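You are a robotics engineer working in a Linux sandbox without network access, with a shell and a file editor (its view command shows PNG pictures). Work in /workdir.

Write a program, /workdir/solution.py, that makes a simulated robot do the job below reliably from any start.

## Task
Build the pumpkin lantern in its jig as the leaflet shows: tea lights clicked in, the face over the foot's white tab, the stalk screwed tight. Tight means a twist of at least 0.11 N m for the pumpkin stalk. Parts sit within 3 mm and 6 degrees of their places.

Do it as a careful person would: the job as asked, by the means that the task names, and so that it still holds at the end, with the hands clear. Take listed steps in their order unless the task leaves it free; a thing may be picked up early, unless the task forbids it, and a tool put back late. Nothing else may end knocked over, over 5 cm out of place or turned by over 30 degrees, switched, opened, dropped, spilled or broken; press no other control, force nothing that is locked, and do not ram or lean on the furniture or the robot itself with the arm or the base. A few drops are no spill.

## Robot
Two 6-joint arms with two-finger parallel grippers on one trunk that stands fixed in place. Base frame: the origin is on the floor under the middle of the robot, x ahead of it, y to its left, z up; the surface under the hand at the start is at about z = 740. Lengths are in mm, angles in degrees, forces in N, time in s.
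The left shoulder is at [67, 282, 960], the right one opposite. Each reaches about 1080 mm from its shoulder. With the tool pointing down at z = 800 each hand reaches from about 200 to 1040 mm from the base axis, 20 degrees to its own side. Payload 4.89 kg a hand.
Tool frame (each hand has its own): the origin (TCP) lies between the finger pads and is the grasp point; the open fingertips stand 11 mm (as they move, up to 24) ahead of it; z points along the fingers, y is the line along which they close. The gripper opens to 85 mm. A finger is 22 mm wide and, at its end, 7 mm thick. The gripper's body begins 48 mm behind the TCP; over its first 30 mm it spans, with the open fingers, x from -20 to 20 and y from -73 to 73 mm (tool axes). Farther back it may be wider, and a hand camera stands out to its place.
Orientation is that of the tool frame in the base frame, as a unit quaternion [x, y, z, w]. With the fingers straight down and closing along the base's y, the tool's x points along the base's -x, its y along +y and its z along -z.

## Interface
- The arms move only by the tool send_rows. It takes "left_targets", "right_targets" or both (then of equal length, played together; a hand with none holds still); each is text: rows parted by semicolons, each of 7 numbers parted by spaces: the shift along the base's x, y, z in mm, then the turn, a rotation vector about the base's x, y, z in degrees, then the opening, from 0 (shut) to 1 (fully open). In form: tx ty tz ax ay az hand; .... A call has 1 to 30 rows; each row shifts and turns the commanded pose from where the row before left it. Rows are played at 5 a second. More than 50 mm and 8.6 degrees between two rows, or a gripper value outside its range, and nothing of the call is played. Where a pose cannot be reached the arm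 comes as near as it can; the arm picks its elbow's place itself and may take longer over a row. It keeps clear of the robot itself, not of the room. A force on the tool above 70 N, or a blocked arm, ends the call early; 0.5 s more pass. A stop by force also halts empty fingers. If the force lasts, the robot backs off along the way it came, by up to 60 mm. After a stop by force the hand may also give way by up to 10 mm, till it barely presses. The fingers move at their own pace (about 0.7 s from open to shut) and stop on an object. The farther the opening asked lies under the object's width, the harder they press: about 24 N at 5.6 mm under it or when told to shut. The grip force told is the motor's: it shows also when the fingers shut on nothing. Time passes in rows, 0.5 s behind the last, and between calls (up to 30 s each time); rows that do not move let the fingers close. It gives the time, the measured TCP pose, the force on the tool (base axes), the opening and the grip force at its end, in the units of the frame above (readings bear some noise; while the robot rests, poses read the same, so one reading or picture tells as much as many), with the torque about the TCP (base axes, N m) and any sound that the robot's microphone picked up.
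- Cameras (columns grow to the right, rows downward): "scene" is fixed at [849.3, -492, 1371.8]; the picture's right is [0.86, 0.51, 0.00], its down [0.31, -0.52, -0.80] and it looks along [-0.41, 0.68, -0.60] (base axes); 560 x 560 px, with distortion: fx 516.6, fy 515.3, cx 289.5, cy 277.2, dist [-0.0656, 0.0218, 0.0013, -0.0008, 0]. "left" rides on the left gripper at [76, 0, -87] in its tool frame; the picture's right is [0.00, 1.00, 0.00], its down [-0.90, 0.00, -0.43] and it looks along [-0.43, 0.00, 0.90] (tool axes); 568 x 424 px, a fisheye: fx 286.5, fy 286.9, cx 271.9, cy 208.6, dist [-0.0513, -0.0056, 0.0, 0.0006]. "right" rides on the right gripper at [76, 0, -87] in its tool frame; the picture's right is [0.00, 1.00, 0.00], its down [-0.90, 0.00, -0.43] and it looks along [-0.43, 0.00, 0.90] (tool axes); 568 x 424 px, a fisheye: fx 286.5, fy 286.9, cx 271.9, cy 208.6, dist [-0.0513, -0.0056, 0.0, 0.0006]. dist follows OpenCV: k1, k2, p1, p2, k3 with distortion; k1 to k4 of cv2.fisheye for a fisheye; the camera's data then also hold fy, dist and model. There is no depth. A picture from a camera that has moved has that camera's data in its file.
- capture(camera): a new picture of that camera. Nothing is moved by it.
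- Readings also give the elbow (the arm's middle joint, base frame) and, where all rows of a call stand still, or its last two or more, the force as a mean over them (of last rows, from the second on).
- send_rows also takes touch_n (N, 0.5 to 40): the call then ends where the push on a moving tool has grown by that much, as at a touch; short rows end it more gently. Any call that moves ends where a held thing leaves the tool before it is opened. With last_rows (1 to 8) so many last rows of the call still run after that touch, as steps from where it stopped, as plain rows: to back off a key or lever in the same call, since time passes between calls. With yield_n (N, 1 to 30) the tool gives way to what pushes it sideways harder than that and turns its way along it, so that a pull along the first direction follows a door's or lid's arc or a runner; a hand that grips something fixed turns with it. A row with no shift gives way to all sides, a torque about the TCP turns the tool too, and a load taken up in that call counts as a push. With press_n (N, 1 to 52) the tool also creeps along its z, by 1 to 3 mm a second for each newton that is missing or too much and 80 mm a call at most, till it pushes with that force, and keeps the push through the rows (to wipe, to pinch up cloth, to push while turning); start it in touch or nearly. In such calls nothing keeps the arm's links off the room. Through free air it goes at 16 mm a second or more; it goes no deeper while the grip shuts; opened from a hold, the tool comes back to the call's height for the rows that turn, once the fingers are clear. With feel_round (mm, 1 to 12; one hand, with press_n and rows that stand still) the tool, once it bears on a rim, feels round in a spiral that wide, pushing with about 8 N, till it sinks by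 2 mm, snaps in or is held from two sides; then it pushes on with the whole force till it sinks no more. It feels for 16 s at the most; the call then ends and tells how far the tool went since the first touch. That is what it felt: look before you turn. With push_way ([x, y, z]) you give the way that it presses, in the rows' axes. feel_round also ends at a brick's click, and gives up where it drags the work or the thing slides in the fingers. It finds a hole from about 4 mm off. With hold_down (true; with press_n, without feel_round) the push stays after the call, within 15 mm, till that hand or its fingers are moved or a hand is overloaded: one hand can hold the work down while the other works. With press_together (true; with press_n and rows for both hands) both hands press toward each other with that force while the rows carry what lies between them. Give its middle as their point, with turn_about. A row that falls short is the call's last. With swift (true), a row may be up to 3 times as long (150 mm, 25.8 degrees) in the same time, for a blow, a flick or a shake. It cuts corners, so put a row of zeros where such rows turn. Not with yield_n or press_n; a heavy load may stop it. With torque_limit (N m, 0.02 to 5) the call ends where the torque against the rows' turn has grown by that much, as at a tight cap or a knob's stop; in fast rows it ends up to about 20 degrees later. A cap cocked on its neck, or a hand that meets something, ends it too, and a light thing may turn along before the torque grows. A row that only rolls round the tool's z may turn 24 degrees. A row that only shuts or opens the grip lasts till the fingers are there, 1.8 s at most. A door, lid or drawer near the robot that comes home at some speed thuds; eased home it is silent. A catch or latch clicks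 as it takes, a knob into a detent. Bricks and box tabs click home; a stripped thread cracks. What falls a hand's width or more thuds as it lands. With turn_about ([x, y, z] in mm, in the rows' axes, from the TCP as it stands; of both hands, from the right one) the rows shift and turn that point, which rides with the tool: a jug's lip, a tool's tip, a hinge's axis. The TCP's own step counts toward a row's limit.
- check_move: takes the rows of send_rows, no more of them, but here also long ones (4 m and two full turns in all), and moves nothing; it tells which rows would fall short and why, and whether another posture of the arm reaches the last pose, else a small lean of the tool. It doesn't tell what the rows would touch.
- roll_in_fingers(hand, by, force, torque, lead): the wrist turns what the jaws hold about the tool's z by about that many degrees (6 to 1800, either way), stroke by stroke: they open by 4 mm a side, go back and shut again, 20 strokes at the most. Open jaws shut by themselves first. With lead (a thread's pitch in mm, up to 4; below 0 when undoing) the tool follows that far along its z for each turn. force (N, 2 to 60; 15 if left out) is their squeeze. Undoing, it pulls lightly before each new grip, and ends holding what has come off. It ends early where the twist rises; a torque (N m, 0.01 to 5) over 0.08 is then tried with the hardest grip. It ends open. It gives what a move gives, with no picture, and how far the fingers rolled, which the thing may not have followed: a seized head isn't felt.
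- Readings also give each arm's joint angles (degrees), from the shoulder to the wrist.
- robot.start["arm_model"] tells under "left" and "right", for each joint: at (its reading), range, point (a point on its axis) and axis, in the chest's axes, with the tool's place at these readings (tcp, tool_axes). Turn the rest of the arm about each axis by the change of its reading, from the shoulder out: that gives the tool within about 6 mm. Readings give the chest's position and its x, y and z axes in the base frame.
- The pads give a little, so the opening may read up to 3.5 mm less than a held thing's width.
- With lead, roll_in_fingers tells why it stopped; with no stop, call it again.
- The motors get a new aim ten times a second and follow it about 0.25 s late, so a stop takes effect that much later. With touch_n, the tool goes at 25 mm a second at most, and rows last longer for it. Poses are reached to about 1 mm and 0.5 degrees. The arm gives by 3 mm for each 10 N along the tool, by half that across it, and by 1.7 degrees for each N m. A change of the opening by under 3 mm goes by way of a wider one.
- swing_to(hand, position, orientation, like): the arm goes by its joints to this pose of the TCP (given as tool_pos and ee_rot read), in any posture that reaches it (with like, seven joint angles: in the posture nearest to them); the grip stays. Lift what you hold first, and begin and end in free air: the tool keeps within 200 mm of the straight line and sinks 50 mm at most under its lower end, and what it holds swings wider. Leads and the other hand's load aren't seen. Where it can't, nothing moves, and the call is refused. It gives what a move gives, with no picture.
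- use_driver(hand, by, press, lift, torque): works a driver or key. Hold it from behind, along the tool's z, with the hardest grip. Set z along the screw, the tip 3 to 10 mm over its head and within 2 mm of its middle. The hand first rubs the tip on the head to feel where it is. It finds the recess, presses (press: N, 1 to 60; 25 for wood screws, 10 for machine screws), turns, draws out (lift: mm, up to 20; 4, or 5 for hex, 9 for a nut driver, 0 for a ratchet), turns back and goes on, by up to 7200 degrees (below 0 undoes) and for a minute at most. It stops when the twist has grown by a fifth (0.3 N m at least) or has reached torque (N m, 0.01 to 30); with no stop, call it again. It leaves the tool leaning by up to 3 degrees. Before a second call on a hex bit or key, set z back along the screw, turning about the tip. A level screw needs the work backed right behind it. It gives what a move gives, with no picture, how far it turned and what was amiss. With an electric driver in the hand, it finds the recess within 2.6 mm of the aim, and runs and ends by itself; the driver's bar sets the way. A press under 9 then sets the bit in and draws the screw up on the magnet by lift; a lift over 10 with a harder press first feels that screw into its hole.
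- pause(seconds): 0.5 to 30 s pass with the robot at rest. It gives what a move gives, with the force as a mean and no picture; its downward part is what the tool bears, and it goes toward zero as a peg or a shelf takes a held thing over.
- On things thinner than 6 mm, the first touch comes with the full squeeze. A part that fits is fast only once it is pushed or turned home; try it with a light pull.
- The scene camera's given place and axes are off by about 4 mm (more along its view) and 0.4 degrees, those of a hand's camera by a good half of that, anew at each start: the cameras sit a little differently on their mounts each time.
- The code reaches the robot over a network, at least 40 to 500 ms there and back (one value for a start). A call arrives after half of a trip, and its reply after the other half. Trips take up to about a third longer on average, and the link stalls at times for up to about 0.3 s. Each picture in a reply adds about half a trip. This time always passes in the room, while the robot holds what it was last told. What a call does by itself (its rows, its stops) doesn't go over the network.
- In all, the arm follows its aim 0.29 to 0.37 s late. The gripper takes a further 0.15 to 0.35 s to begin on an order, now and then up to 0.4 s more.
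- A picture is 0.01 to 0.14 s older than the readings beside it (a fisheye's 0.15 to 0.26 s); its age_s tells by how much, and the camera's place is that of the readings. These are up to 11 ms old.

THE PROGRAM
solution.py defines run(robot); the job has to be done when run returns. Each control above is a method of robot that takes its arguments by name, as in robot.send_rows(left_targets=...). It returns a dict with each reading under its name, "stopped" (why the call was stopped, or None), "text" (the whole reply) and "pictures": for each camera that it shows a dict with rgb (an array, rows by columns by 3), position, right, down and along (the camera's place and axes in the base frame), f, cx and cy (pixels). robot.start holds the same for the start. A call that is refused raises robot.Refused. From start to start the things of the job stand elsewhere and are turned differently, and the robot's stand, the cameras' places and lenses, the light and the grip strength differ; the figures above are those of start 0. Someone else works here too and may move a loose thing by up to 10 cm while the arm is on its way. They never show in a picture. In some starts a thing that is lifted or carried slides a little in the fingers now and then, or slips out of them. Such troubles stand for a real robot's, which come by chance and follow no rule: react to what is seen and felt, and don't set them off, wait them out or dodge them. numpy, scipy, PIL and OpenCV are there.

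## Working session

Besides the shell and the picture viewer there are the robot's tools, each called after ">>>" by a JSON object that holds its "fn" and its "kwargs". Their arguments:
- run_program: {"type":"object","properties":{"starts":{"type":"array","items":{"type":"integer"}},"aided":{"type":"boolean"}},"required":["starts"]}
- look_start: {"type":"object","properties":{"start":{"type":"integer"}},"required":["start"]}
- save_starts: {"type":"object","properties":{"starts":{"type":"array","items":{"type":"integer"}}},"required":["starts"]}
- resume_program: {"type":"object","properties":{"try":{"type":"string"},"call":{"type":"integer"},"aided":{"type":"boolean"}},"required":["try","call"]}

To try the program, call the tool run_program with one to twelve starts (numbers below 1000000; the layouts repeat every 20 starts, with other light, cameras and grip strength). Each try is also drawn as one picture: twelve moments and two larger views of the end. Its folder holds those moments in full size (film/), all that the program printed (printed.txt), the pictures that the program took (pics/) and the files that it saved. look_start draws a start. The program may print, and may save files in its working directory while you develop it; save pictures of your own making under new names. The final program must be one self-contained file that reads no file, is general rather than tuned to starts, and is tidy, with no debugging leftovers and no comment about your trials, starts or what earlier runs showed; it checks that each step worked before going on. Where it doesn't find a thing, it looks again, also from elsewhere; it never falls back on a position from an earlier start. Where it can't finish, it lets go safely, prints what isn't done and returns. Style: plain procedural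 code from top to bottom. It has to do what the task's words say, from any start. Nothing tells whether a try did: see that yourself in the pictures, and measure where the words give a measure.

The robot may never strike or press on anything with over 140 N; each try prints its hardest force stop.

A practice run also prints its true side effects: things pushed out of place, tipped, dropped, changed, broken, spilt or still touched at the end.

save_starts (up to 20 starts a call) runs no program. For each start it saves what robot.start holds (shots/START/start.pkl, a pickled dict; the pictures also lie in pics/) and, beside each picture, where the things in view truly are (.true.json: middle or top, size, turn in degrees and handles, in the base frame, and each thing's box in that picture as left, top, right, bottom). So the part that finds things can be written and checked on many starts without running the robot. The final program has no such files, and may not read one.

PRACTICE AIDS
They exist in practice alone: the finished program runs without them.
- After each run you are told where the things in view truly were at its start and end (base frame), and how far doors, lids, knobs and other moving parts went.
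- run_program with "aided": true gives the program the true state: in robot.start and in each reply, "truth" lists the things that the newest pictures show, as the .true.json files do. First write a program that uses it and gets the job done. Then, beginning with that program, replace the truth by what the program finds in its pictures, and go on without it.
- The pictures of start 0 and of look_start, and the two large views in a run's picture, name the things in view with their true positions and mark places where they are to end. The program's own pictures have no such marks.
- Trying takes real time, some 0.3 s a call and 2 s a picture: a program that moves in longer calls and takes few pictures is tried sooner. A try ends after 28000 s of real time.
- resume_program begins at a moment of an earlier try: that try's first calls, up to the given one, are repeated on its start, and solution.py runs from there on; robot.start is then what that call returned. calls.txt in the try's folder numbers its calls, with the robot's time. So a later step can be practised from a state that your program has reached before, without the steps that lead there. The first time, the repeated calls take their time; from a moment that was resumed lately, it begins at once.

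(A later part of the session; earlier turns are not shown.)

```bash
cd /workdir; cat src/b_jig.py src/c_parts.py
```

```text
# ---------------------------------------------------------------- the jig and the foot

SOCKET_X = 25.1
POST_TOP = 136.0


def board_outline(eye):
    sides = []
    for yaw, (x, y) in zip((0, 90, 180, 270), ((75, 80), (80, 75)) * 2):
        if eye @ heading(yaw) < x - 5:
            sides.append(turned_outline(line((x, 5 - y, 6.5), (x, y - 5, 6.5), BLUE, 4), yaw))
    return np.vstack(sides)


def label_outline(eye):
    corners = np.array([(10.2, -74.2, 18.6), (10.2, -63.8, 18.6), (-10.2, -63.8, 18.6), (-10.2, -74.2, 18.6)])
    return np.vstack([line(0.85 * a + 0.15 * b, 0.15 * a + 0.85 * b, -WHITE, 1.2)
                      for a, b in zip(corners, np.roll(corners, -1, 0))])


def foot_outline(eye):
    edges = [label_outline(eye), flanks(3.3, 70, 120, WHITE, eye)]
    for yaw in (0, 90, 180, 270):
        if eye @ heading(yaw) < 50:
            edges += [turned_outline(line((52.8, y, 13.8), (52.8, y + 22, 13.8), RED), yaw) for y in (-42, 20)]
    return np.vstack(edges)


def covered_foot_outline(eye):
    return np.vstack([label_outline(eye), flanks(3.8, 126, 135, RED, eye),
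                      arc(3.4, POST_TOP, RED, bearing(eye) + 180, 60, spacing=0.7)])


def pads_outline(eye):
    """The edges of the fully open finger pads, in the tool frame."""
    half, tip = 42.5, 9.1
    pad = np.vstack([line((11.7, half + 1, tip), (11.7, half + 6, tip), ANY), line((9.7, half, tip), (-8.3, half, tip), ANY, 3),
                     line((-10.3, half, tip - 4), (-10.3, half, tip - 30), ANY, 4)])
    return np.vstack([pad, pad * [1, -1, 1, 1, -1, 1, 1, 1, 1]])


def jig_pattern(yaw, pitch):
    """The jig from above, in the logarithms of its colours over the cloth's."""
    steps = np.arange(-96, 96.1, pitch)
    x, y, _ = np.moveaxis(grid(steps, steps) @ turn(z=yaw), -1, 0)
    pattern = np.zeros(x.shape + (3,), np.float32)
    pattern[(abs(x) < 77) & (abs(y) < 77)] = -0.2, -0.45, -0.6
    pattern[(abs(x) < 53) & (abs(y) < 53)] = -1.2, -1.15, -1.0
    return cv2.GaussianBlur(pattern, (0, 0), 2.5 / pitch)


def match_jig(view, middle, half, pitch):
    """The best match of the jig's pattern in a square of the table: its score and its pose but for quarter turns."""
    steps = np.arange(-half, half + 0.1, pitch)
    pixels = project(view, grid(middle[0] + steps, middle[1] + steps, TABLE + 12))
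    plan = np.log(sample(cv2.GaussianBlur(view["rgb"], (0, 0), 0.7), pixels) + 15)
    valid = sample(view["valid"], pixels).astype(np.float32)
    best = 0.0, None
    for yaw in np.arange(0, 90, 1.5 * pitch):
        pattern = jig_pattern(yaw, pitch)
        scores = cv2.matchTemplate(plan, pattern, cv2.TM_CCOEFF_NORMED)
        scores *= cv2.matchTemplate(valid, np.ones(pattern.shape[:2], np.float32), cv2.TM_CCORR) > 0.8 * pattern[..., 0].size
        _, score, _, (column, row) = cv2.minMaxLoc(scores)
        if score > best[0]:
            best = score, flat_pose(middle[0] + steps[column] + 96, middle[1] + steps[row] + 96, yaw)
    return best


def tab_contrast(view, jig):
    """How much lighter the place of the white label is than the black tab on both sides of it."""
    blue = sample(view["rgb"], project(view, carried(jig, grid(np.arange(-20, 20.1), np.arange(-71, -65.0), 18.4))))[..., 2]
    across = np.log(blue.mean(0) + 15)
    return across[16:25].mean() - max(across[:12].min(), across[-12:].min())


def facing(position):
    """The yaw at which the camera is on the robot's side of the hand."""
    return bearing(position - shoulder())


def find_jig():
    """Finds the jig roughly, from the first pictures or else from a scan, and confirms it from close by."""
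    pictures = state["robot"].start["pictures"]
    views = [make_view(pictures[name]) for name in ("scene", "right", "left") if name in pictures]
    scan = [np.array([x, y, SURVEY_Z + 30]) for x, y in ((550, -100), (450, -350), (750, -200), (350, -150))]
    for viewpoint in [None] + scan:
        if viewpoint is not None:
            views = [look_from(viewpoint, facing(viewpoint))]
        matches = [match_jig(view, (650, 0), 600, 4) for view in views]
        for score, guess in sorted(matches, key=lambda match: -match[0]):
            if score < 0.65 or np.hypot(*(guess[:3, 3] - shoulder())[:2]) > 950:
                continue
            beside = guess[:3, 3] + turn(z=facing(guess[:3, 3])) @ (-50, -120, SURVEY_Z - TABLE)
            view = look_from(beside, facing(beside))
            score, jig = match_jig(view, guess[:2, 3], 160, 2)
            if score > 0.75:
                jig = max((jig @ flat_pose(0, 0, yaw, 0) for yaw in (0, 90, 180, 270)), key=lambda pose: tab_contrast(view, pose))
                if tab_contrast(view, jig) > 0.4:
                    return jig, view
    raise RuntimeError("the jig was not found")


def survey(jig):
    """Pictures of the table on both sides of the jig and in front of it, with the hand turned about."""
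    views = []
    for x, y, change in ((-150, -110, 0), (-40, -130, 70), (110, -170, -20), (270, -110, 0), (200, 30, -60), (60, 0, -130)):
        position = carried(jig, (x, y, SURVEY_Z - TABLE))
        views.append(look_from(position, yaw_of(jig) + 90 + change))
    return views


def mount_pose(numbers):
    return make_pose(numbers[:3], turn(*numbers[3:6]))


def calibrate(jig, views):
    """Fits the hand camera's mount together with the poses of the jig and of the foot in it."""
    def board_pose(numbers):
        return flat_pose(*numbers[6:9])

    def foot_pose(numbers):
        return board_pose(numbers) @ flat_pose(*numbers[9:12], z=0)

    def seen(view, outline_from, pose_from):
        return view, outline_from, lambda numbers: inverse(view["mounted"] @ mount_pose(numbers)) @ pose_from(numbers)

    start = [0] * 6 + [*jig[:2, 3], yaw_of(jig), 0, 0, 0]
    sightings = [seen(view, *pair) for view in views for pair in ((board_outline, board_pose), (foot_outline, foot_pose))]
    sightings += [seen(dict(view, valid=np.ones_like(view["valid"])), pads_outline, lambda _, pose=view["tool"]: pose) for view in views]
    numbers, share = fit_outlines(sightings, start, [3] * 3 + [0.5] * 3 + [5, 5, 3, 0.5, 0.5, 0.5], (10, 8, 6, 4, 3, 2, 2))
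    if share < 0.6:
        raise RuntimeError("the jig could not be measured")
    state["mount"] = mount_pose(numbers)
    for view in views:
        view["pose"] = view["mounted"] @ state["mount"]
    print("mount", np.round(numbers, 2).tolist(), round(share, 2))  # DEV
    return foot_pose(numbers)


# ---------------------------------------------------------------- the parts

def cylinder_outline(radius, low, high, colour, eye):
    spread = np.degrees(np.arccos(min(1.0, radius / np.hypot(*eye[:2]))))
    edges = [arc(radius, high, colour, bearing(eye) + 180, 180 - spread), flanks(radius, low + 1, high - 1, colour, eye)]
    return np.vstack(edges + [arc(radius, low, colour, bearing(eye), spread)] * int(spread > 10))


def flame_outline(eye, radius=4.3, stretch=np.array([1, 1, 1.6]), middle=26.5 * UP):
    """The flame is an upright egg: a ball's outline, stretched."""
    sight = (eye - middle) / stretch
    ball = make_pose(rotation=turn(z=bearing(sight)) @ turn(y=np.degrees(np.arccos(sight[2] / np.linalg.norm(sight)))))
    ring = arc(radius, 0, BLUE, 0, 110, spacing=0.8)
    return np.hstack([carried(ball, ring[:, :3]) * stretch + middle, carried(ball, ring[:, 3:6]) * stretch, ring[:, 6:]])


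def tea_light_outline(eye):
    return np.vstack([cylinder_outline(18, 0, 20, ANY, eye), arc(18, 20, ANY, bearing(eye), 60, spacing=3), flame_outline(eye)])


def shell_outline(eye):
    return arc(26, 93, ANY)


def lid_outline(eye):
    return np.vstack([cylinder_outline(29, 5, 15, ANY, eye), arc(4.5, 15, ANY, spacing=1)])


def collar_outline(eye):
    side = np.array([(12.5, 5.7, 1.5), (15, 6.8, 1.5), (18, 6.8, 1.5), (20, 5.8, 1.5), (27.6, 0, 1.5)])
    corners = np.vstack([side * [1, -1, 1], side[-2::-1]])
    leaf = np.vstack([line(a, b, RED) for a, b in zip(corners, corners[1:])])
    return np.vstack([turned_outline(leaf, yaw) for yaw in range(0, 360, 72)] + [arc(4.6, 9, ANY, spacing=1.5)])


def stalk_outline(eye):
    return cylinder_outline(12.5, 0, 32, WHITE, eye)


# width: across the place where it is gripped. grip: the fingertips' height above its underside.
# ledge: the height of what lies under the fingertips. lean: the hand's lean while it is put in.
# slack: a touch within this height of its seat is the seat, since any rim is higher.
# marks: (colour, height, inner radius, outer radius, whether the colour is there or absent).
PARTS = {
    "tea light": dict(radius=18, width=36, grip=10.5, ledge=6, lean=12, slack=3, outline=tea_light_outline,
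                      marks=[("flame", 27, 0, 3, True), ("white", 20, 9, 16, True), ("flame", 20, 9, 30, False)]),
    "shell": dict(radius=68, width=57.5, grip=83, ledge=80, lean=0, slack=5, outline=shell_outline,
                  marks=[("orange", 55, 32, 58, True), ("orange", 40, 72, 84, False)]),
    "lid": dict(radius=29, width=57, grip=7.5, ledge=0, lean=0, slack=3, outline=lid_outline,
                marks=[("orange", 15, 8, 27, True), ("orange", 12, 32, 42, False)]),
    "collar": dict(radius=28, width=22, grip=4, ledge=2, lean=0, slack=3.5, outline=collar_outline,
                   marks=[("green", 3, 7, 16, True), ("green", 2, 28, 38, False)]),
    "stalk": dict(radius=13, width=25, grip=12, ledge=0, lean=0, slack=2, outline=stalk_outline,
                  marks=[("brown", 16, 0, 11, True), ("brown", 16, 17, 28, False)]),
}


def ramp(values, zero, one):
    return np.clip((values - zero) / (one - zero), 0, 1)


def colour_maps(view):
    """For each colour of interest, how much each pixel looks like it, judged against the cloth."""
    if "maps" not in view:
        pixels = view["rgb"][view["valid"] > 0][::7]
        cloth = np.median(pixels[pixels[:, 1] > 0.7 * np.percentile(pixels[:, 1], 90)], axis=0)
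        red, green, blue = np.moveaxis(cv2.GaussianBlur(view["rgb"], (0, 0), 0.7) / cloth + 0.01, -1, 0)
        warm, yellow = (red - green) / (red + green), (green - blue) / (green + blue)
        view["maps"] = {
            "orange": ramp(warm, 0.13, 0.2) * ramp(red, 0.4, 0.6),
            "green": ramp(warm, -0.04, -0.1),
            "brown": ramp(warm, 0.02, 0.06) * ramp(warm, 0.3, 0.24) * ramp(green, 0.72, 0.58),
            "flame": ramp(yellow, 0.04, 0.12) * ramp(warm, 0, 0.03) * ramp(warm, 0.2, 0.15) * ramp(green, 0.3, 0.45),
            "white": ramp(yellow, 0, -0.025) * ramp(green, 0.4, 0.6),
            "cloth": ramp(abs(warm), 0.05, 0.035) * ramp(yellow, -0.035, -0.02) * ramp(yellow, 0.08, 0.06) * ramp(green, 0.4, 0.5),
        }
        view["maps"]["cloth"] = cv2.morphologyEx(view["maps"]["cloth"], cv2.MORPH_CLOSE, np.ones((7, 7)))
    return view["maps"]


def colour_at(views, colour, points):
    """How much each view shows the colour at a two-dimensional array of points; NaN where it doesn't see them."""
    layers = []
    for view in views:
        pixels = project(view, points)
        layers.append(np.where(sample(view["valid"], pixels), sample(colour_maps(view)[colour], pixels), np.nan))
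    return np.array(layers)


def candidates(name, views, middle, half, pitch=2.0):
    """The places in a square of the table whose colours match the part best."""
    steps = np.arange(-half - 90, half + 90.1, pitch)
    score = 1.0
    for colour, z, inner, outer, present in PARTS[name]["marks"]:
        layers = colour_at(views, colour, grid(middle[0] + steps, middle[1] + steps, TABLE + z))
        if present:
            agreed = np.nansum(layers, 0) / np.maximum(np.isfinite(layers).sum(0), 1)
        else:
            agreed = 1 - np.nan_to_num(np.fmin.reduce(layers), nan=0.5)
        distance = pitch * np.hypot(*(np.indices([2 * int(outer / pitch) + 1] * 2) - int(outer / pitch)))
        ring = (distance >= inner) & (distance <= outer)
        score = score * cv2.filter2D(agreed, -1, ring / ring.sum())
    peaks = (score == ndimage.maximum_filter(score, int(30 / pitch))) & (score > 0.3)
    peaks &= np.maximum.outer(abs(steps), abs(steps)) <= half
    rows, columns = np.nonzero(peaks)
    order = np.argsort(-score[rows, columns])[:6]
    return [(score[rows[i], columns[i]], flat_pose(middle[0] + steps[columns[i]], middle[1] + steps[rows[i]])) for i in order]


def leaf_yaw(views, pose):
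    angles = np.arange(0, 360, 3.0)
    ring = np.array([radius * heading(angles) + [0, 0, 2] for radius in (18, 20, 22, 24)])
    green = np.nan_to_num(colour_at(views, "green", carried(pose, ring)), nan=0.3).mean((0, 1))
    return yaw_of(pose) + bearing(green @ heading(5 * angles)) / 5


def fit_upright(name, views, guess, reaches=(5, 3, 2, 2)):
    """Refines the pose of a part that stands upright at the guess's height; also gives how well it fits."""
    def pose_from(numbers):
        return flat_pose(*numbers, z=guess[2, 3])

    yaw = leaf_yaw(views, guess) if name == "collar" else yaw_of(guess)
    sightings = [sighting(view, PARTS[name]["outline"], pose_from) for view in views]
    numbers, share = fit_outlines(sightings, [*guess[:2, 3], yaw], (4, 4, 4 if name == "collar" else 1e-3), reaches)
    return pose_from(numbers), share


def openness(views, points):
    """For each point, from 0 to 1: whether some view sees the bare cloth through it."""
    return np.nan_to_num(np.fmax.reduce(colour_at(views, "cloth", points)), nan=0.0)


def on_cloth(name, views, pose):
    ring = np.array([(PARTS[name]["radius"] + gap) * heading(np.arange(0, 360, 10.0)) for gap in (12, 20, 28)])
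    return openness(views, ring + pose[:3, 3]).mean()


def find_parts(name, views, middle, half):
    """The poses of such parts standing on the table within a square, the surest first."""
    least_score, least_share = {"shell": (0.8, 0.55), "tea light": (0.4, 0.52)}.get(name, (0.4, 0.72))
    found = []
    for score, guess in candidates(name, views, middle, half):
        pose, share = fit_upright(name, views, guess)
        print("   cand", name, np.round(pose[:2, 3], 1), round(score, 2), round(share, 2), round(on_cloth(name, views, pose), 2)) if score * share > 0.3 else 0  # DEV
        if score > least_score and share > least_share and apart(pose, state["foot"]) > 80 and on_cloth(name, views, pose) > 0.25:
            found.append((score * share, pose))
    return [pose for _, pose in sorted(found, key=lambda entry: -entry[0])]


def face_yaw(views, shell):
    """The shell's yaw, from its dark eyes, nose and mouth, and how well they match."""
    angles, heights = np.meshgrid(np.arange(-180, 180, 0.5), np.arange(36, 72.0))
    radii = 67 * np.sqrt(1 - ((heights - 36) / 49.5) ** 2)
    points = radii[..., None] * heading(angles) + heights[..., None] * UP
    normals = points * [1, 1, 0] / 67 ** 2 + (heights[..., None] - 36) * UP / 49.5 ** 2
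    points = points + shell[:3, 3]
    dark, weight = np.zeros(angles.shape), np.zeros(angles.shape)
    for view in views:
        sight = view["pose"][:3, 3] - points
        frontal = (sight * normals).sum(-1) / np.linalg.norm(sight, axis=-1) / np.linalg.norm(normals, axis=-1)
        pixels = project(view, points)
        trust = ramp(frontal, 0.15, 0.8) ** 2 * sample(view["valid"], pixels)
        if trust.sum() > 100:
            red = sample(view["rgb"], pixels)[..., 0]
            dark += trust * ramp(red / np.median(red[trust > 0]), 0.85, 0.4)
            weight += trust
    seen = (weight > 0.01).astype(float)
    dark /= np.maximum(weight, 1e-6)
    eyes = (heights >= 50) & (abs(abs(angles) - 18) < 9 * (65.5 - heights) / 15.5)
    nose = (heights >= 38) & (abs(angles) < 4 * (47 - heights) / 9)
    pattern = ndimage.gaussian_filter((eyes | nose).astype(float), (1, 2))

    def round_sum(image, mask):
        return np.fft.irfft((np.fft.rfft(image) * np.conj(np.fft.rfft(np.fft.ifftshift(mask, 1)))).sum(0))

    overlap = round_sum(dark * seen, pattern)
    energy = round_sum(seen * dark ** 2, abs(angles) < 60) * np.maximum(round_sum(seen, pattern ** 2), 0.8 * (pattern ** 2).sum())
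    match = overlap / np.sqrt(energy + 100)
    return angles[0, np.argmax(match)] + 90, match.max()
```

```bash
cd /workdir; cat src/d_handle.py src/e_steps.py src/wrap.py
```

```text
# ---------------------------------------------------------------- finding a part and taking it up

def look_at(position, side, distance, z=1000.0):
    """A picture of a place on the table, with the camera off to that side of it."""
    return look_from(np.append(position[:2], z) + distance * heading(side), side + 180)


def nearest(poses, place):
    return min(poses, key=lambda pose: apart(pose, place))


def locate(name, expected):
    """Finds a part on the table, near its last known place or else anywhere. Gives its pose and the views."""
    foot = state["foot"]
    if expected is not None:
        place, near_side = expected[:3, 3], facing(expected[:3, 3]) + 180
        views = [look_at(place, near_side + side, 75) for side in (40, -40)]
        found = find_parts(name, views, place, 30)
        if found and apart(found[0], expected) < 5:
            return found[0], views
        print(f"The {name} is not where it was; looking around.")
        views += [look_at(place, near_side + side, 110, SURVEY_Z) for side in (-70, 70)]
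        found = find_parts(name, views, place, 200)
        if found:
            state["survey"] = []
            return nearest(found, expected), views
    state["survey"] = views = survey(foot)
    found = find_parts(name, views, foot[:3, 3], 500)
    if not found:
        raise RuntimeError(f"the {name} was not found standing on the table")
    return found[0], views


def with_face(shell, views):
    """The shell's pose with its true yaw; looks at its other sides if the views don't show the face."""
    views = list(views)
    yaw, match = face_yaw(views, shell)
    for side in (115, -115):
        if match < 0.75:
            views.append(look_at(shell[:3, 3], facing(shell[:3, 3]) + 180 + side, 80, SURVEY_Z))
            yaw, match = face_yaw(views, shell)
    print("   face", yaw, round(match, 2))  # DEV
    return flat_pose(*shell[:2, 3], yaw)


def approach_width(name):
    return PARTS[name]["width"] + 17


def hand_points(width):
    """Points a little outside the open hand, in the tool frame."""
    half, tip = width / 2, fingertip(width)
    section = [(half + 2, tip), (half + 11, tip), (half + 17, tip - 14), (half + 28, tip - 34), (78, -55), (78, -85)]
    points = [(x, side * y, z) for y, z in section for x in (-16, 0, 16) for side in (-1, 1)]
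    points += [(x, y, z) for x, z in ((-60, -80), (62, -80), (82, -80), (104, -84), (104, -116)) for y in (-18, 0, 18)]
    return np.array(points, float)


def grasp_pose(name, part, yaw, lean):
    """The tool's pose for gripping an upright part, with a leaning finger's low corner clear of the ledge."""
    spec = PARTS[name]
    pose = hand_pose(part[:3, 3] + spec["grip"] * UP, yaw, lean)
    room = (spec["grip"] - spec["ledge"] - 1) / max(np.sin(np.radians(abs(lean))), 1e-6)
    return make_pose(carried(pose, (np.sign(lean) * max(0, 11 - room), 0, -fingertip(spec["width"]))), pose[:3, :3])


def workable(pose, z=TRAVEL_Z):
    return reachable(pose) and reachable(above(pose, z))


def carry_height(name):
    return TRAVEL_Z + 45 * (name == "shell")


def choose_grasp(name, part, views, seat):
    """The grasp that keeps the hand farthest from other things, and whether the part can be put in with it."""
    spec, options = PARTS[name], []
    for lean in (spec["lean"], 8, -8, 16, -16, 24, -24, 32, -32):
        for change in range(-160, 161, 10):
            pose = grasp_pose(name, part, facing(part[:3, 3]) + change, lean)
            direct = lean == spec["lean"] and seating_pose(name, seat, inverse(pose) @ part) is not None
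            if workable(pose, carry_height(name)):
                options.append((pose, direct, abs(change) / 200 + (0 if direct else 4 + abs(lean) / 8)))
    if not options:
        raise RuntimeError(f"the {name} is out of reach")
    points = np.array([carried(pose, hand_points(approach_width(name))) for pose, _, _ in options])
    fresh = openness(views, points)
    ever = np.maximum(fresh, openness(state["survey"] or views, points))
    beside = np.linalg.norm(points[..., :2] - part[:2, 3], axis=-1) > spec["radius"] + 6
    low = points[..., 2] < TABLE + 45
    costs = (beside * np.where(low, 1 - fresh, 0.8 * (1 - ever) + 0.05 * (1 - fresh))).sum(1) + [cost for _, _, cost in options]
    print("   grasp", name, "cost", round(costs.min(), 2), "yaw", round(yaw_of(options[np.argmin(costs)][0])), "direct", options[np.argmin(costs)][1])  # DEV
    return options[np.argmin(costs)][:2]


def holding(name):
    return state["opening"] == 0 and abs(grip_width() - PARTS[name]["width"]) < 4


def let_go(name):
    set_opening(approach_width(name) - 5)
    rise()


def grasp(name, part, pose):
    """Grips the part with about that tool pose. Gives the part's pose in the tool frame, or None."""
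    state["opening"] = approach_width(name)
    travel(pose)
    if move(shifted(pose, 50 * UP), step=5, touch_n=5):
        return None
    play([[0.0] * 6])
    seen, share = fit_upright(name, [look()], part, (8, 5, 3, 2, 2))
    print("   hover", np.round(seen[:2, 3], 2), round(share, 2))  # DEV
    if share < 0.6 or apart(seen, part) > 6:
        return None
    pose = shifted(pose, seen[:3, 3] - part[:3, 3])
    settle(shifted(pose, 36 * UP), within=1.0)
    if move(pose, step=4, touch_n=4):
        return None
    settle(pose, within=0.5)
    set_opening(0)
    if not holding(name):
        let_go(name)
        return None
    across = tool()[:3, 1] * [1, 1, 0]
    centred = shifted(seen, across * (across @ (tool()[:3, 3] - seen[:3, 3])))
    gripped, share = fit_upright(name, [look()], centred, (4, 3, 2, 2))
    print("   gripped", np.round(inverse(tool())[:3, :3] @ (gripped - centred)[:3, 3], 2), round(share, 2), "w", grip_width(), np.round((inverse(tool()) @ gripped)[:3, 3], 2))  # DEV
    if share > 0.55 and apart(gripped, centred) < 2:
        centred = shifted(centred, (gripped - centred)[:3, 3])
    return inverse(tool()) @ centred


def fit_slide(name, view, held):
    """How far the held part is down and turned in the fingers, and how well that fits the picture."""
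    seen = sighting(view, PARTS[name]["outline"], lambda numbers: view["tool"] @ held @ flat_pose(*numbers[:3], z=-numbers[3]))
    yaws = (0, -12, 12, -24, 24) if name == "collar" else (0,)
    spread = (0.05, 0.05, 5 if name == "collar" else 1e-3, 3)
    fits = [fit_outlines([seen], (0, 0, yaw, down), spread, (3, 2, 2)) for yaw in yaws for down in (0, 3, 6)]
    numbers, share = max(fits, key=lambda fit: fit[1])
    return numbers[2], numbers[3], share


def check_hold(name, held):
    """The part's pose in the fingers now, or None if it hangs askew or can't be made out."""
    view = look()
    if name == "tea light":
        hide(view, carried(state["foot"], [5 * heading(angle) + z * UP for angle in range(0, 360, 45) for z in (22, POST_TOP)]))
    turned, down, share = fit_slide(name, view, held)
    print("   hold", round(turned, 1), round(down, 1), round(share, 2), "w", grip_width())  # DEV
    if share < 0.45:
        return None
    return held @ flat_pose(0, 0, turned * (abs(turned) > 3), -down * (abs(down) > 1.5))


def carry(name, goal):
    """Carries the held part to the tool pose. False if it has left the fingers."""
    stopped = move(above(tool(), carry_height(name)), above(goal, carry_height(name)), goal, step=30)
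    if stopped:
        play([[0.0] * 6] * 4)
        if holding(name):
            raise RuntimeError(f"the arm was stopped while carrying the {name}")
    return holding(name)


def free_spot(name, views, near):
    """A bare place on the table where the hand can grip the part from above."""
    steps = np.arange(-260, 260.1, 5)
    points = grid(near[0, 3] + steps, near[1, 3] + steps, TABLE + 3)
    room = 5 * ndimage.distance_transform_edt(np.pad(openness(views, points) > 0.3, 1))[1:-1, 1:-1]
    reach = np.linalg.norm(points[..., :2] - shoulder()[:2], axis=-1)
    score = np.minimum(room - PARTS[name]["radius"], 60) - 0.05 * np.linalg.norm(points - near[:3, 3], axis=-1)
    score[(reach < 330) | (reach > 830)] = -np.inf
    return flat_pose(*points.reshape(-1, 3)[np.argmax(score), :2])


def put_down(name, held, spot):
    """Stands the held part on the table at the spot and lets go. Gives where it is then expected."""
    goals = [spot @ flat_pose(0, 0, yaw, 0) @ inverse(held) for yaw in range(0, 360, 10)]
    goals = [goal for goal in goals if workable(goal, carry_height(name))] or goals
    goal = min(goals, key=lambda pose: abs(wrapped(yaw_of(pose) - yaw_of(tool()))))
    if carry(name, shifted(goal, 45 * UP)):
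        move(shifted(goal, 8 * UP), step=4, touch_n=3) or move(shifted(goal, -12 * UP), step=1, touch_n=3)
    place = at_height(tool() @ held, TABLE)
    let_go(name)
    return place


# ---------------------------------------------------------------- putting the parts in

SEARCH = [radius * heading(360.0 * k / count) for radius, count in ((0, 1), (0.9, 6), (1.8, 9), (2.7, 12)) for k in range(count)]
STALK_ENTRY = 132.0
STALK_SEAT = 125.0
THREAD_PITCH = 1.25
TIGHT_TORQUE = 0.18


def seating_pose(name, seat, held):
    """The tool's pose that brings the held part onto its seat, or None if there is none within reach."""
    if name == "shell":
        yaws = [0]
    elif name == "collar":
        yaws = range(0, 360, 72)
    else:
        yaws = range(0, 360, 4)
    goals = [seat @ flat_pose(0, 0, yaw, 0) @ inverse(held) for yaw in yaws]
    if name == "tea light":
        outward = bearing(seat[:3, 3] - state["foot"][:3, 3])
        goals = sorted(goals, key=lambda pose: abs(wrapped(yaw_of(pose) - outward)))[:7]
    else:
        goals = sorted(goals, key=lambda pose: abs(arm_posture(pose)[1] + 155 * (name == "stalk")))
    return next((goal for goal in goals if workable(goal, carry_height(name))), None)


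def lower_into(name, goal, held):
    """Lowers the held part till it is seated. Where it meets a rim, lifts it a little and tries beside."""
    seat = goal @ held
    stuck_at, tried, offset, middle = np.inf, 0, np.zeros(3), np.zeros(3)
    for hop in range(45):
        move(shifted(goal, offset - 4 * UP), step=0.8, touch_n=2.5)
        gap = tool()[2, 3] - goal[2, 3]
        print("   lower", np.round(offset[:2], 1), "off", np.round((tool() - goal)[:3, 3], 2), state["heard"])  # DEV
        if name == "tea light" and gap < 5.7:
            move(shifted(tool(), -9 * UP), step=0.6, touch_n=7)
            gap = tool()[2, 3] - goal[2, 3]
            print("   nudge off", np.round((tool() - goal)[:3, 3], 2), state["heard"])  # DEV
        if not holding(name):
            return False
        if gap < PARTS[name]["slack"] or "snap" in state["heard"]:
            return True
        if hop % 4 == 1:
            held = check_hold(name, held)
            if held is None:
                return False
            slide = (seat @ inverse(held) - goal)[:3, 3]
            goal, gap = seat @ inverse(held), gap - slide[2]
            if np.linalg.norm(slide) > 1:
                stuck_at, offset = np.inf, np.zeros(3)
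        if gap < stuck_at - 3:
            stuck_at, tried, middle = gap, 0, offset
        tried += 1
        if tried == len(SEARCH):
            break
        move(shifted(tool(), 2 * UP))
        offset = middle + SEARCH[tried]
        settle(shifted(goal, offset + (gap + 2) * UP), within=0.4)
    return False


def start_thread():
    """Presses the stalk onto the post and turns it, gripping anew, till the thread has drawn it down."""
    start, sunk = tool(), 0.0
    for stroke in range(4):
        if stroke:
            set_opening(PARTS["stalk"]["width"] + 10)
            settle(shifted(start, -sunk * UP), within=0.4)
            set_opening(0)
        if not holding("stalk"):
            return None
        play([[0.0] * 6] * 3, press_n=5)
        before = tool()[2, 3]
        angle = 160 - arm_posture(tool())[1]
        stopped = play([[0, 0, 0, 0, 0, -angle / 28]] * 28, press_n=5, torque_limit=TIGHT_TORQUE)
        sunk += before - tool()[2, 3]
        print("   stroke", round(angle), "touch", round(before - start[2, 3], 2), "sank", round(before - tool()[2, 3], 2), stopped)  # DEV
        if sunk > 1.5:
            return sunk
    return None


def tighten(bottom):
    """Turns the stalk down its thread, from that height of its underside, till it is tight on the collar."""
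    set_opening(PARTS["stalk"]["width"] + 10)
    for _ in range(6):
        axis = at_height(state["foot"], TABLE + max(bottom - 3, STALK_SEAT))
        settle(grasp_pose("stalk", axis, facing(axis[:3, 3]), 0))
        state["reading"] = state["robot"].roll_in_fingers(hand="right", by=1440, force=15, torque=TIGHT_TORQUE, lead=THREAD_PITCH)
        state["aim"] = tool()[:3, 3]
        bottom -= THREAD_PITCH * state["reading"].get("fingers rolled", 0) / 360
        print("   rolled", state["reading"].get("fingers rolled"), round(bottom, 1), state["reading"]["stopped"], state["reading"].get("heard"))  # DEV
        if "torque" in (state["reading"]["stopped"] or "") and bottom < STALK_SEAT + 1.5:
            return
    raise RuntimeError("the stalk did not come tight")


def inspect(covered):
    """A picture from the tab's side. The foot has play in the jig, so its pose is measured anew."""
    foot = state["foot"]
    view = look_at(foot[:3, 3], yaw_of(foot) - 90, 150 if covered else 70, 960.0)
    seen = sighting(view, covered_foot_outline if covered else foot_outline, lambda numbers: flat_pose(*numbers))
    numbers, share = fit_outlines([seen], [*foot[:2, 3], yaw_of(foot)], (1, 1, 1), (4, 3, 2, 2))
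    print("   foot", np.round(numbers, 2), round(share, 2))  # DEV
    if share > 0.6:
        state["foot"] = flat_pose(*numbers)
    return view


def seen_turn(name, seat, view):
    """By how much a part on its seat is turned from where it belongs, or None if it isn't seen there."""
    seat = state["foot"] @ seat
    pose, share = fit_upright(name, [view], seat)
    turned = 0.0
    if name == "shell":
        turned = wrapped(face_yaw([view], pose)[0] - yaw_of(seat))
    elif name == "collar":
        turned = wrapped(yaw_of(pose) - yaw_of(seat), 72)
    print("   sits", name, np.round((inverse(seat) @ pose)[:2, 3], 2), round(share, 2), "turned", round(turned, 1))  # DEV
    return turned if share > 0.5 and apart(pose, seat) < (5 if name == "stalk" else 3) else None


def straighten(name, pose, angle):
    """Grips a seated part as it was let go, and turns it about the post. Gives the tool's new pose."""
    state["opening"] = approach_width(name)
    travel(pose)
    if move(shifted(pose, 5 * UP), step=4, touch_n=4) or not settle(pose):
        return pose
    set_opening(0)
    if holding(name):
        turned = make_pose(tool()[:3, 3], turn(z=angle) @ tool()[:3, :3])
        move(shifted(tool(), 1.5 * UP), shifted(turned, 1.5 * UP))
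        move(shifted(turned, -4 * UP), step=0.6, touch_n=3)
        pose = tool()
    let_go(name)
    return pose


def check_seated(name, seat):
    """Lets go of a part that was put in, looks at it, and turns it true if it is askew."""
    pose = tool()
    let_go(name)
    for attempt in range(4):
        turned = seen_turn(name, seat, inspect(covered=name != "tea light"))
        if turned is not None and abs(turned) < 2 + attempt:
            return True
        if turned is not None and attempt < 3:
            pose = straighten(name, pose, -turned)
    return False


def put_in(name, seat, held):
    """Takes the held part to its seat and puts it in. False if it is still in the hand, or lost."""
    entry = {"tea light": 12, "shell": 34}.get(name, TABLE + POST_TOP + 8 - seat[2, 3])
    if not carry(name, at_height(seating_pose(name, seat, held), carry_height(name))):
        return False
    held = check_hold(name, held)
    goal = None if held is None else seating_pose(name, seat, held)
    if goal is None:
        return False
    state["heard"] = ""
    settle(above(shifted(goal, entry * UP), carry_height(name) - 15), within=1.0)
    if move(shifted(goal, entry * UP), step=5, touch_n=4) or not settle(shifted(goal, entry * UP)):
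        return False
    if not lower_into(name, goal, held):
        return False
    if name == "stalk":
        sunk = start_thread()
        if sunk is not None:
            tighten(STALK_ENTRY - sunk)
        return sunk is not None
    move(shifted(tool(), -8 * UP), step=0.6, touch_n=8 if name == "tea light" else 4)
    print("   home", np.round((tool() - goal)[:3, 3], 2), state["heard"])  # DEV
    return True


def build_step(name, seat, expected):
    """Fetches a part and puts it in; the seat is its pose in the foot's frame."""
    for _ in range(8):
        print(name, "t", state["reading"]["t"])  # DEV
        part, views = locate(name, expected)
        if name == "shell":
            part = with_face(part, views + state["survey"])
        expected = part
        pose, direct = choose_grasp(name, part, views, state["foot"] @ seat)
        held = grasp(name, part, pose)
        if held is None:
            continue
        state["load"] = name, held, part
        if not direct:
            expected = put_down(name, held, free_spot(name, views, part))
            continue
        if put_in(name, state["foot"] @ seat, held):
            if check_seated(name, at_height(seat, STALK_SEAT) if name == "stalk" else seat):
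                return
            raise RuntimeError(f"the {name} does not sit right")
        if holding(name):
            expected = put_down(name, held, part)
        else:
            print(f"The {name} slipped out of the fingers.")
    raise RuntimeError(f"the {name} could not be put in")


STEPS = [("tea light", flat_pose(SOCKET_X, 0, z=16)), ("tea light", flat_pose(-SOCKET_X, 0, z=16)),
         ("shell", flat_pose(0, 0, z=14)), ("lid", flat_pose(0, 0, z=101)),
         ("collar", flat_pose(0, 0, z=116)), ("stalk", flat_pose(0, 0, z=STALK_ENTRY))]


def set_up():
    """Finds the jig, makes room, calibrates the camera and gives the places of the parts in sight."""
    jig, view = find_jig()
    park_left_arm(jig)
    state["survey"] = [view] + survey(jig)
    state["foot"] = calibrate(jig, state["survey"])
    return {name: find_parts(name, state["survey"], jig[:3, 3], 500) for name in PARTS}


def withdraw():
    """Stands what the hand still holds back on the table, and lifts the hand clear."""
    try:
        if state["load"] and holding(state["load"][0]):
            put_down(*state["load"])
        move(above(tool(), SURVEY_Z))
    except (RuntimeError, state["robot"].Refused) as trouble:
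        print(f"The hand could not be cleared: {trouble}.")


def run(robot):
    state.update(robot=robot, reading=robot.start, opening=FULL_OPENING, mount=np.eye(4), heard="", load=None)
    state["aim"] = tool()[:3, 3]
    done = 0
    try:
        places = set_up()
        for name, seat in STEPS:
            build_step(name, seat, places[name].pop(0) if places[name] else None)
            done += 1
        print("The lantern is built.")
    except (RuntimeError, robot.Refused) as trouble:
        print(f"Stopped: {trouble}. Not done: {', '.join(name for name, _ in STEPS[done:])}.")
    withdraw()


# ---- development wrapper
import pickle as _pickle, time as _time, traceback as _tb
_run = run
LIMIT = 1200
class _Logged:
    def __init__(self, robot):
        self._r = robot; self.start = robot.start; self.Refused = robot.Refused; self.log = []; self.last = robot.start; self.n = 0
    def __getattr__(self, name):
        def f(**k):
            if self.last['t'] > LIMIT: raise KeyError('dev time limit')
            r = getattr(self._r, name)(**k); self.n += 1
            if name == 'capture':
                import inspect
                tag = '/'.join(fr.function for fr in inspect.stack()[2:5])
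                self.log.append(dict(tag=tag, n=self.n, pic=r['pictures'][k['camera']], truth=r.get('truth'), mount=state['mount'].copy(),
                                     r={a: b for a, b in self.last.items() if a not in ('pictures', 'truth', 'arm_model', 'text')}))
            elif 'right_tool_pos' in r:
                self.last = r
                with open('moves.txt', 'a') as fh:
                    print(self.n, name, {a: (b if not isinstance(b, str) else (b.count(';') + 1, b.split(';')[0])) for a, b in k.items()}, '\n    t', r['t'], r['right_tool_pos'], 'F', r['right_contact_force'], 'T', r['right_wrist_torque'], 'w', r['right_gripper_width'], r['right_grip_force'], 'q7', r['right_joint angles'][-1],
                          r['stopped'] or '', {a: b for a, b in r.items() if not a.startswith(('left_', 'right_', 'chest')) and a not in ('text', 'truth', 'pictures', 't', 'stopped') and 'joints allow' not in a} or '', file=fh)
            return r
        return f
def run(robot):
    L = _Logged(robot); t0 = _time.time(); c0 = _time.process_time()
    import contextlib, io
    buf = io.StringIO()
    try:
        with contextlib.redirect_stdout(buf):
            _run(L)
    except Exception as e:
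        buf.write('   ' + ' < '.join('%s:%d' % (f.name, f.lineno) for f in _tb.extract_tb(e.__traceback__)[::-1]) + '\n' + repr(e) + '\n')
    finally:
        open('out.txt', 'w').write(buf.getvalue())
        print(' | '.join(x for x in buf.getvalue().split('\n') if x and not x.startswith((' ', 'mount')) and ' t ' not in x)[-300:])
        _pickle.dump(dict(start={a: b for a, b in robot.start.items() if a != 'pictures'}, log=L.log), open('log.pkl', 'wb'))
        print('wall %.0f cpu %.0f sim %.0f calls %d pics %d' % (_time.time() - t0, _time.process_time() - c0, L.last['t'], L.n, len(L.log)))
```

```bash
cd /workdir; cat dev/t15.py; cat dev/st.py
```

```text
from lg import *
import json,os
np.set_printoptions(precision=0,suppress=True,linewidth=220)
def tr(i): return [t for f in glob.glob(f'shots/{i}/**/*.true.json',recursive=True) for t in (lambda j: j if isinstance(j,list) else j.get('things',[]))(json.load(open(f)))]
im=np.full((800,1100,3),255,np.uint8); px=lambda p:(int(750+p[0]*.8),int(350-p[1]*.8)); bad=[]; sc=[]
for i in sorted(int(x) for x in os.listdir('shots') if x.isdigit()):
    s=pickle.load(open(f'shots/{i}/start.pkl','rb')); f=[t for t in tr(i%20) if t['name']=='lantern foot'][0]
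    J=flat_pose(*(np.array(f['centre'])+turn(z=f['yaw'])@[0,13,0])[:2],f['yaw'],0); I=inverse(J)
    P=carried(I,np.array(s['arm_model']['left']['point'])+s['chest position']); L=carried(I,s['left_tool_pos']); R=carried(I,s['right_tool_pos'])
    odd=L[1]>100 or L[0]<-330 or L[0]>-120 or not 980<L[2]<1110 or not 970<R[2]<1110 or R[1]>60 or abs(s['left_ee_rot'][1])<.99 or abs(s['right_ee_rot'][1])<.99
    if odd:
        print(i,'L',L,'R',R,s['left_ee_rot'],np.array(s['left_joint angles']))
    for a,b in zip(P[[0,3,4,5]],P[[3,4,5,6]]): cv2.line(im,px(a),px(b),(255,0,0) if odd else (200,200,200),1)
    cv2.circle(im,px(L),3,(255,0,0),-1); cv2.circle(im,px(R),3,(0,0,255),-1)
    state.update(robot=types.SimpleNamespace(start=s),reading=s,mount=np.eye(4))
    M=sorted([match_jig(make_view(s['pictures'][n]),(650,0),600,4) for n in ('scene','right','left')],key=lambda m:-m[0])
    sc.append(M[0][0])
    if M[0][0]<0.7 or apart(M[0][1],J)>30: print('jig',i,[(round(m[0],2),m[1] is not None and round(apart(m[1],J))) for m in M])
cv2.rectangle(im,px((-75,80)),px((75,-80)),(0,0,0)); cv2.circle(im,px((-330,135)),20,(0,0,0))
sheet([im],1); print(len(sc),np.percentile(sc,[0,5,50])*100)
import sys,glob,re,numpy as np
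for run in sorted(glob.glob(sys.argv[1])):
    txt=open(run+'/out.txt').read(); parts=re.split(r'\n(?=[\w ]+ t \d)',txt); o=[]
    for p in parts[1:]:
        nm=p[:3]; c=re.search(r'cost ([\d.]+)',p); h=re.search(r'hover .*\] ([\d.]+)',p); s=nm
        if 'not where' in p: s+='?'
        if c and float(c.group(1))>3 : s+=' c%.0f'%float(c.group(1))
        if 'direct False' in p: s+=' fetch'
        if h and float(h.group(1))<0.7: s+=' h'+h.group(1)
        n=p.count('   lower'); s+=' L%d'%n if n>2 else ''
        hs=[float(x) for x in re.findall(r'hold \S+ \S+ ([\d.]+)',p)]
        if hs and min(hs)<0.58: s+=' hold%.2f'%min(hs)
        dn=[float(x) for x in re.findall(r'hold \S+ (\S+) ',p)]
        if dn and max(np.abs(dn))>1.5: s+=' dn%.1f'%max(dn,key=abs)
        ss=re.findall(r'sits .*\[(.*)\] ([\d.]+) turned (\S+)',p)
        for a,b,t in ss:
            d=np.hypot(*map(float,a.split()))
            if d>2 or float(b)<0.62 or abs(float(t))>=2: s+=' sit(%.1f,%s,%s)'%(d,b,t)
        if 'slipped' in p: s+=' SLIP'
        if not ss: s+=' -'
        o.append(s)
    mv=open(run+'/moves.txt').read()
    print(run[-7:],' | '.join(x for x in o if len(x)>3),'LEANT' if 'leant' in mv else '',set(re.findall(r"'heard': '?([^'}]*)",mv))-{'snap'} or '', set(re.findall(r"stopped in row \d+ \(\w+ hand\): (?!the force on the tool changed|the held)([^;{]{0,50})",mv)) or '')
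```

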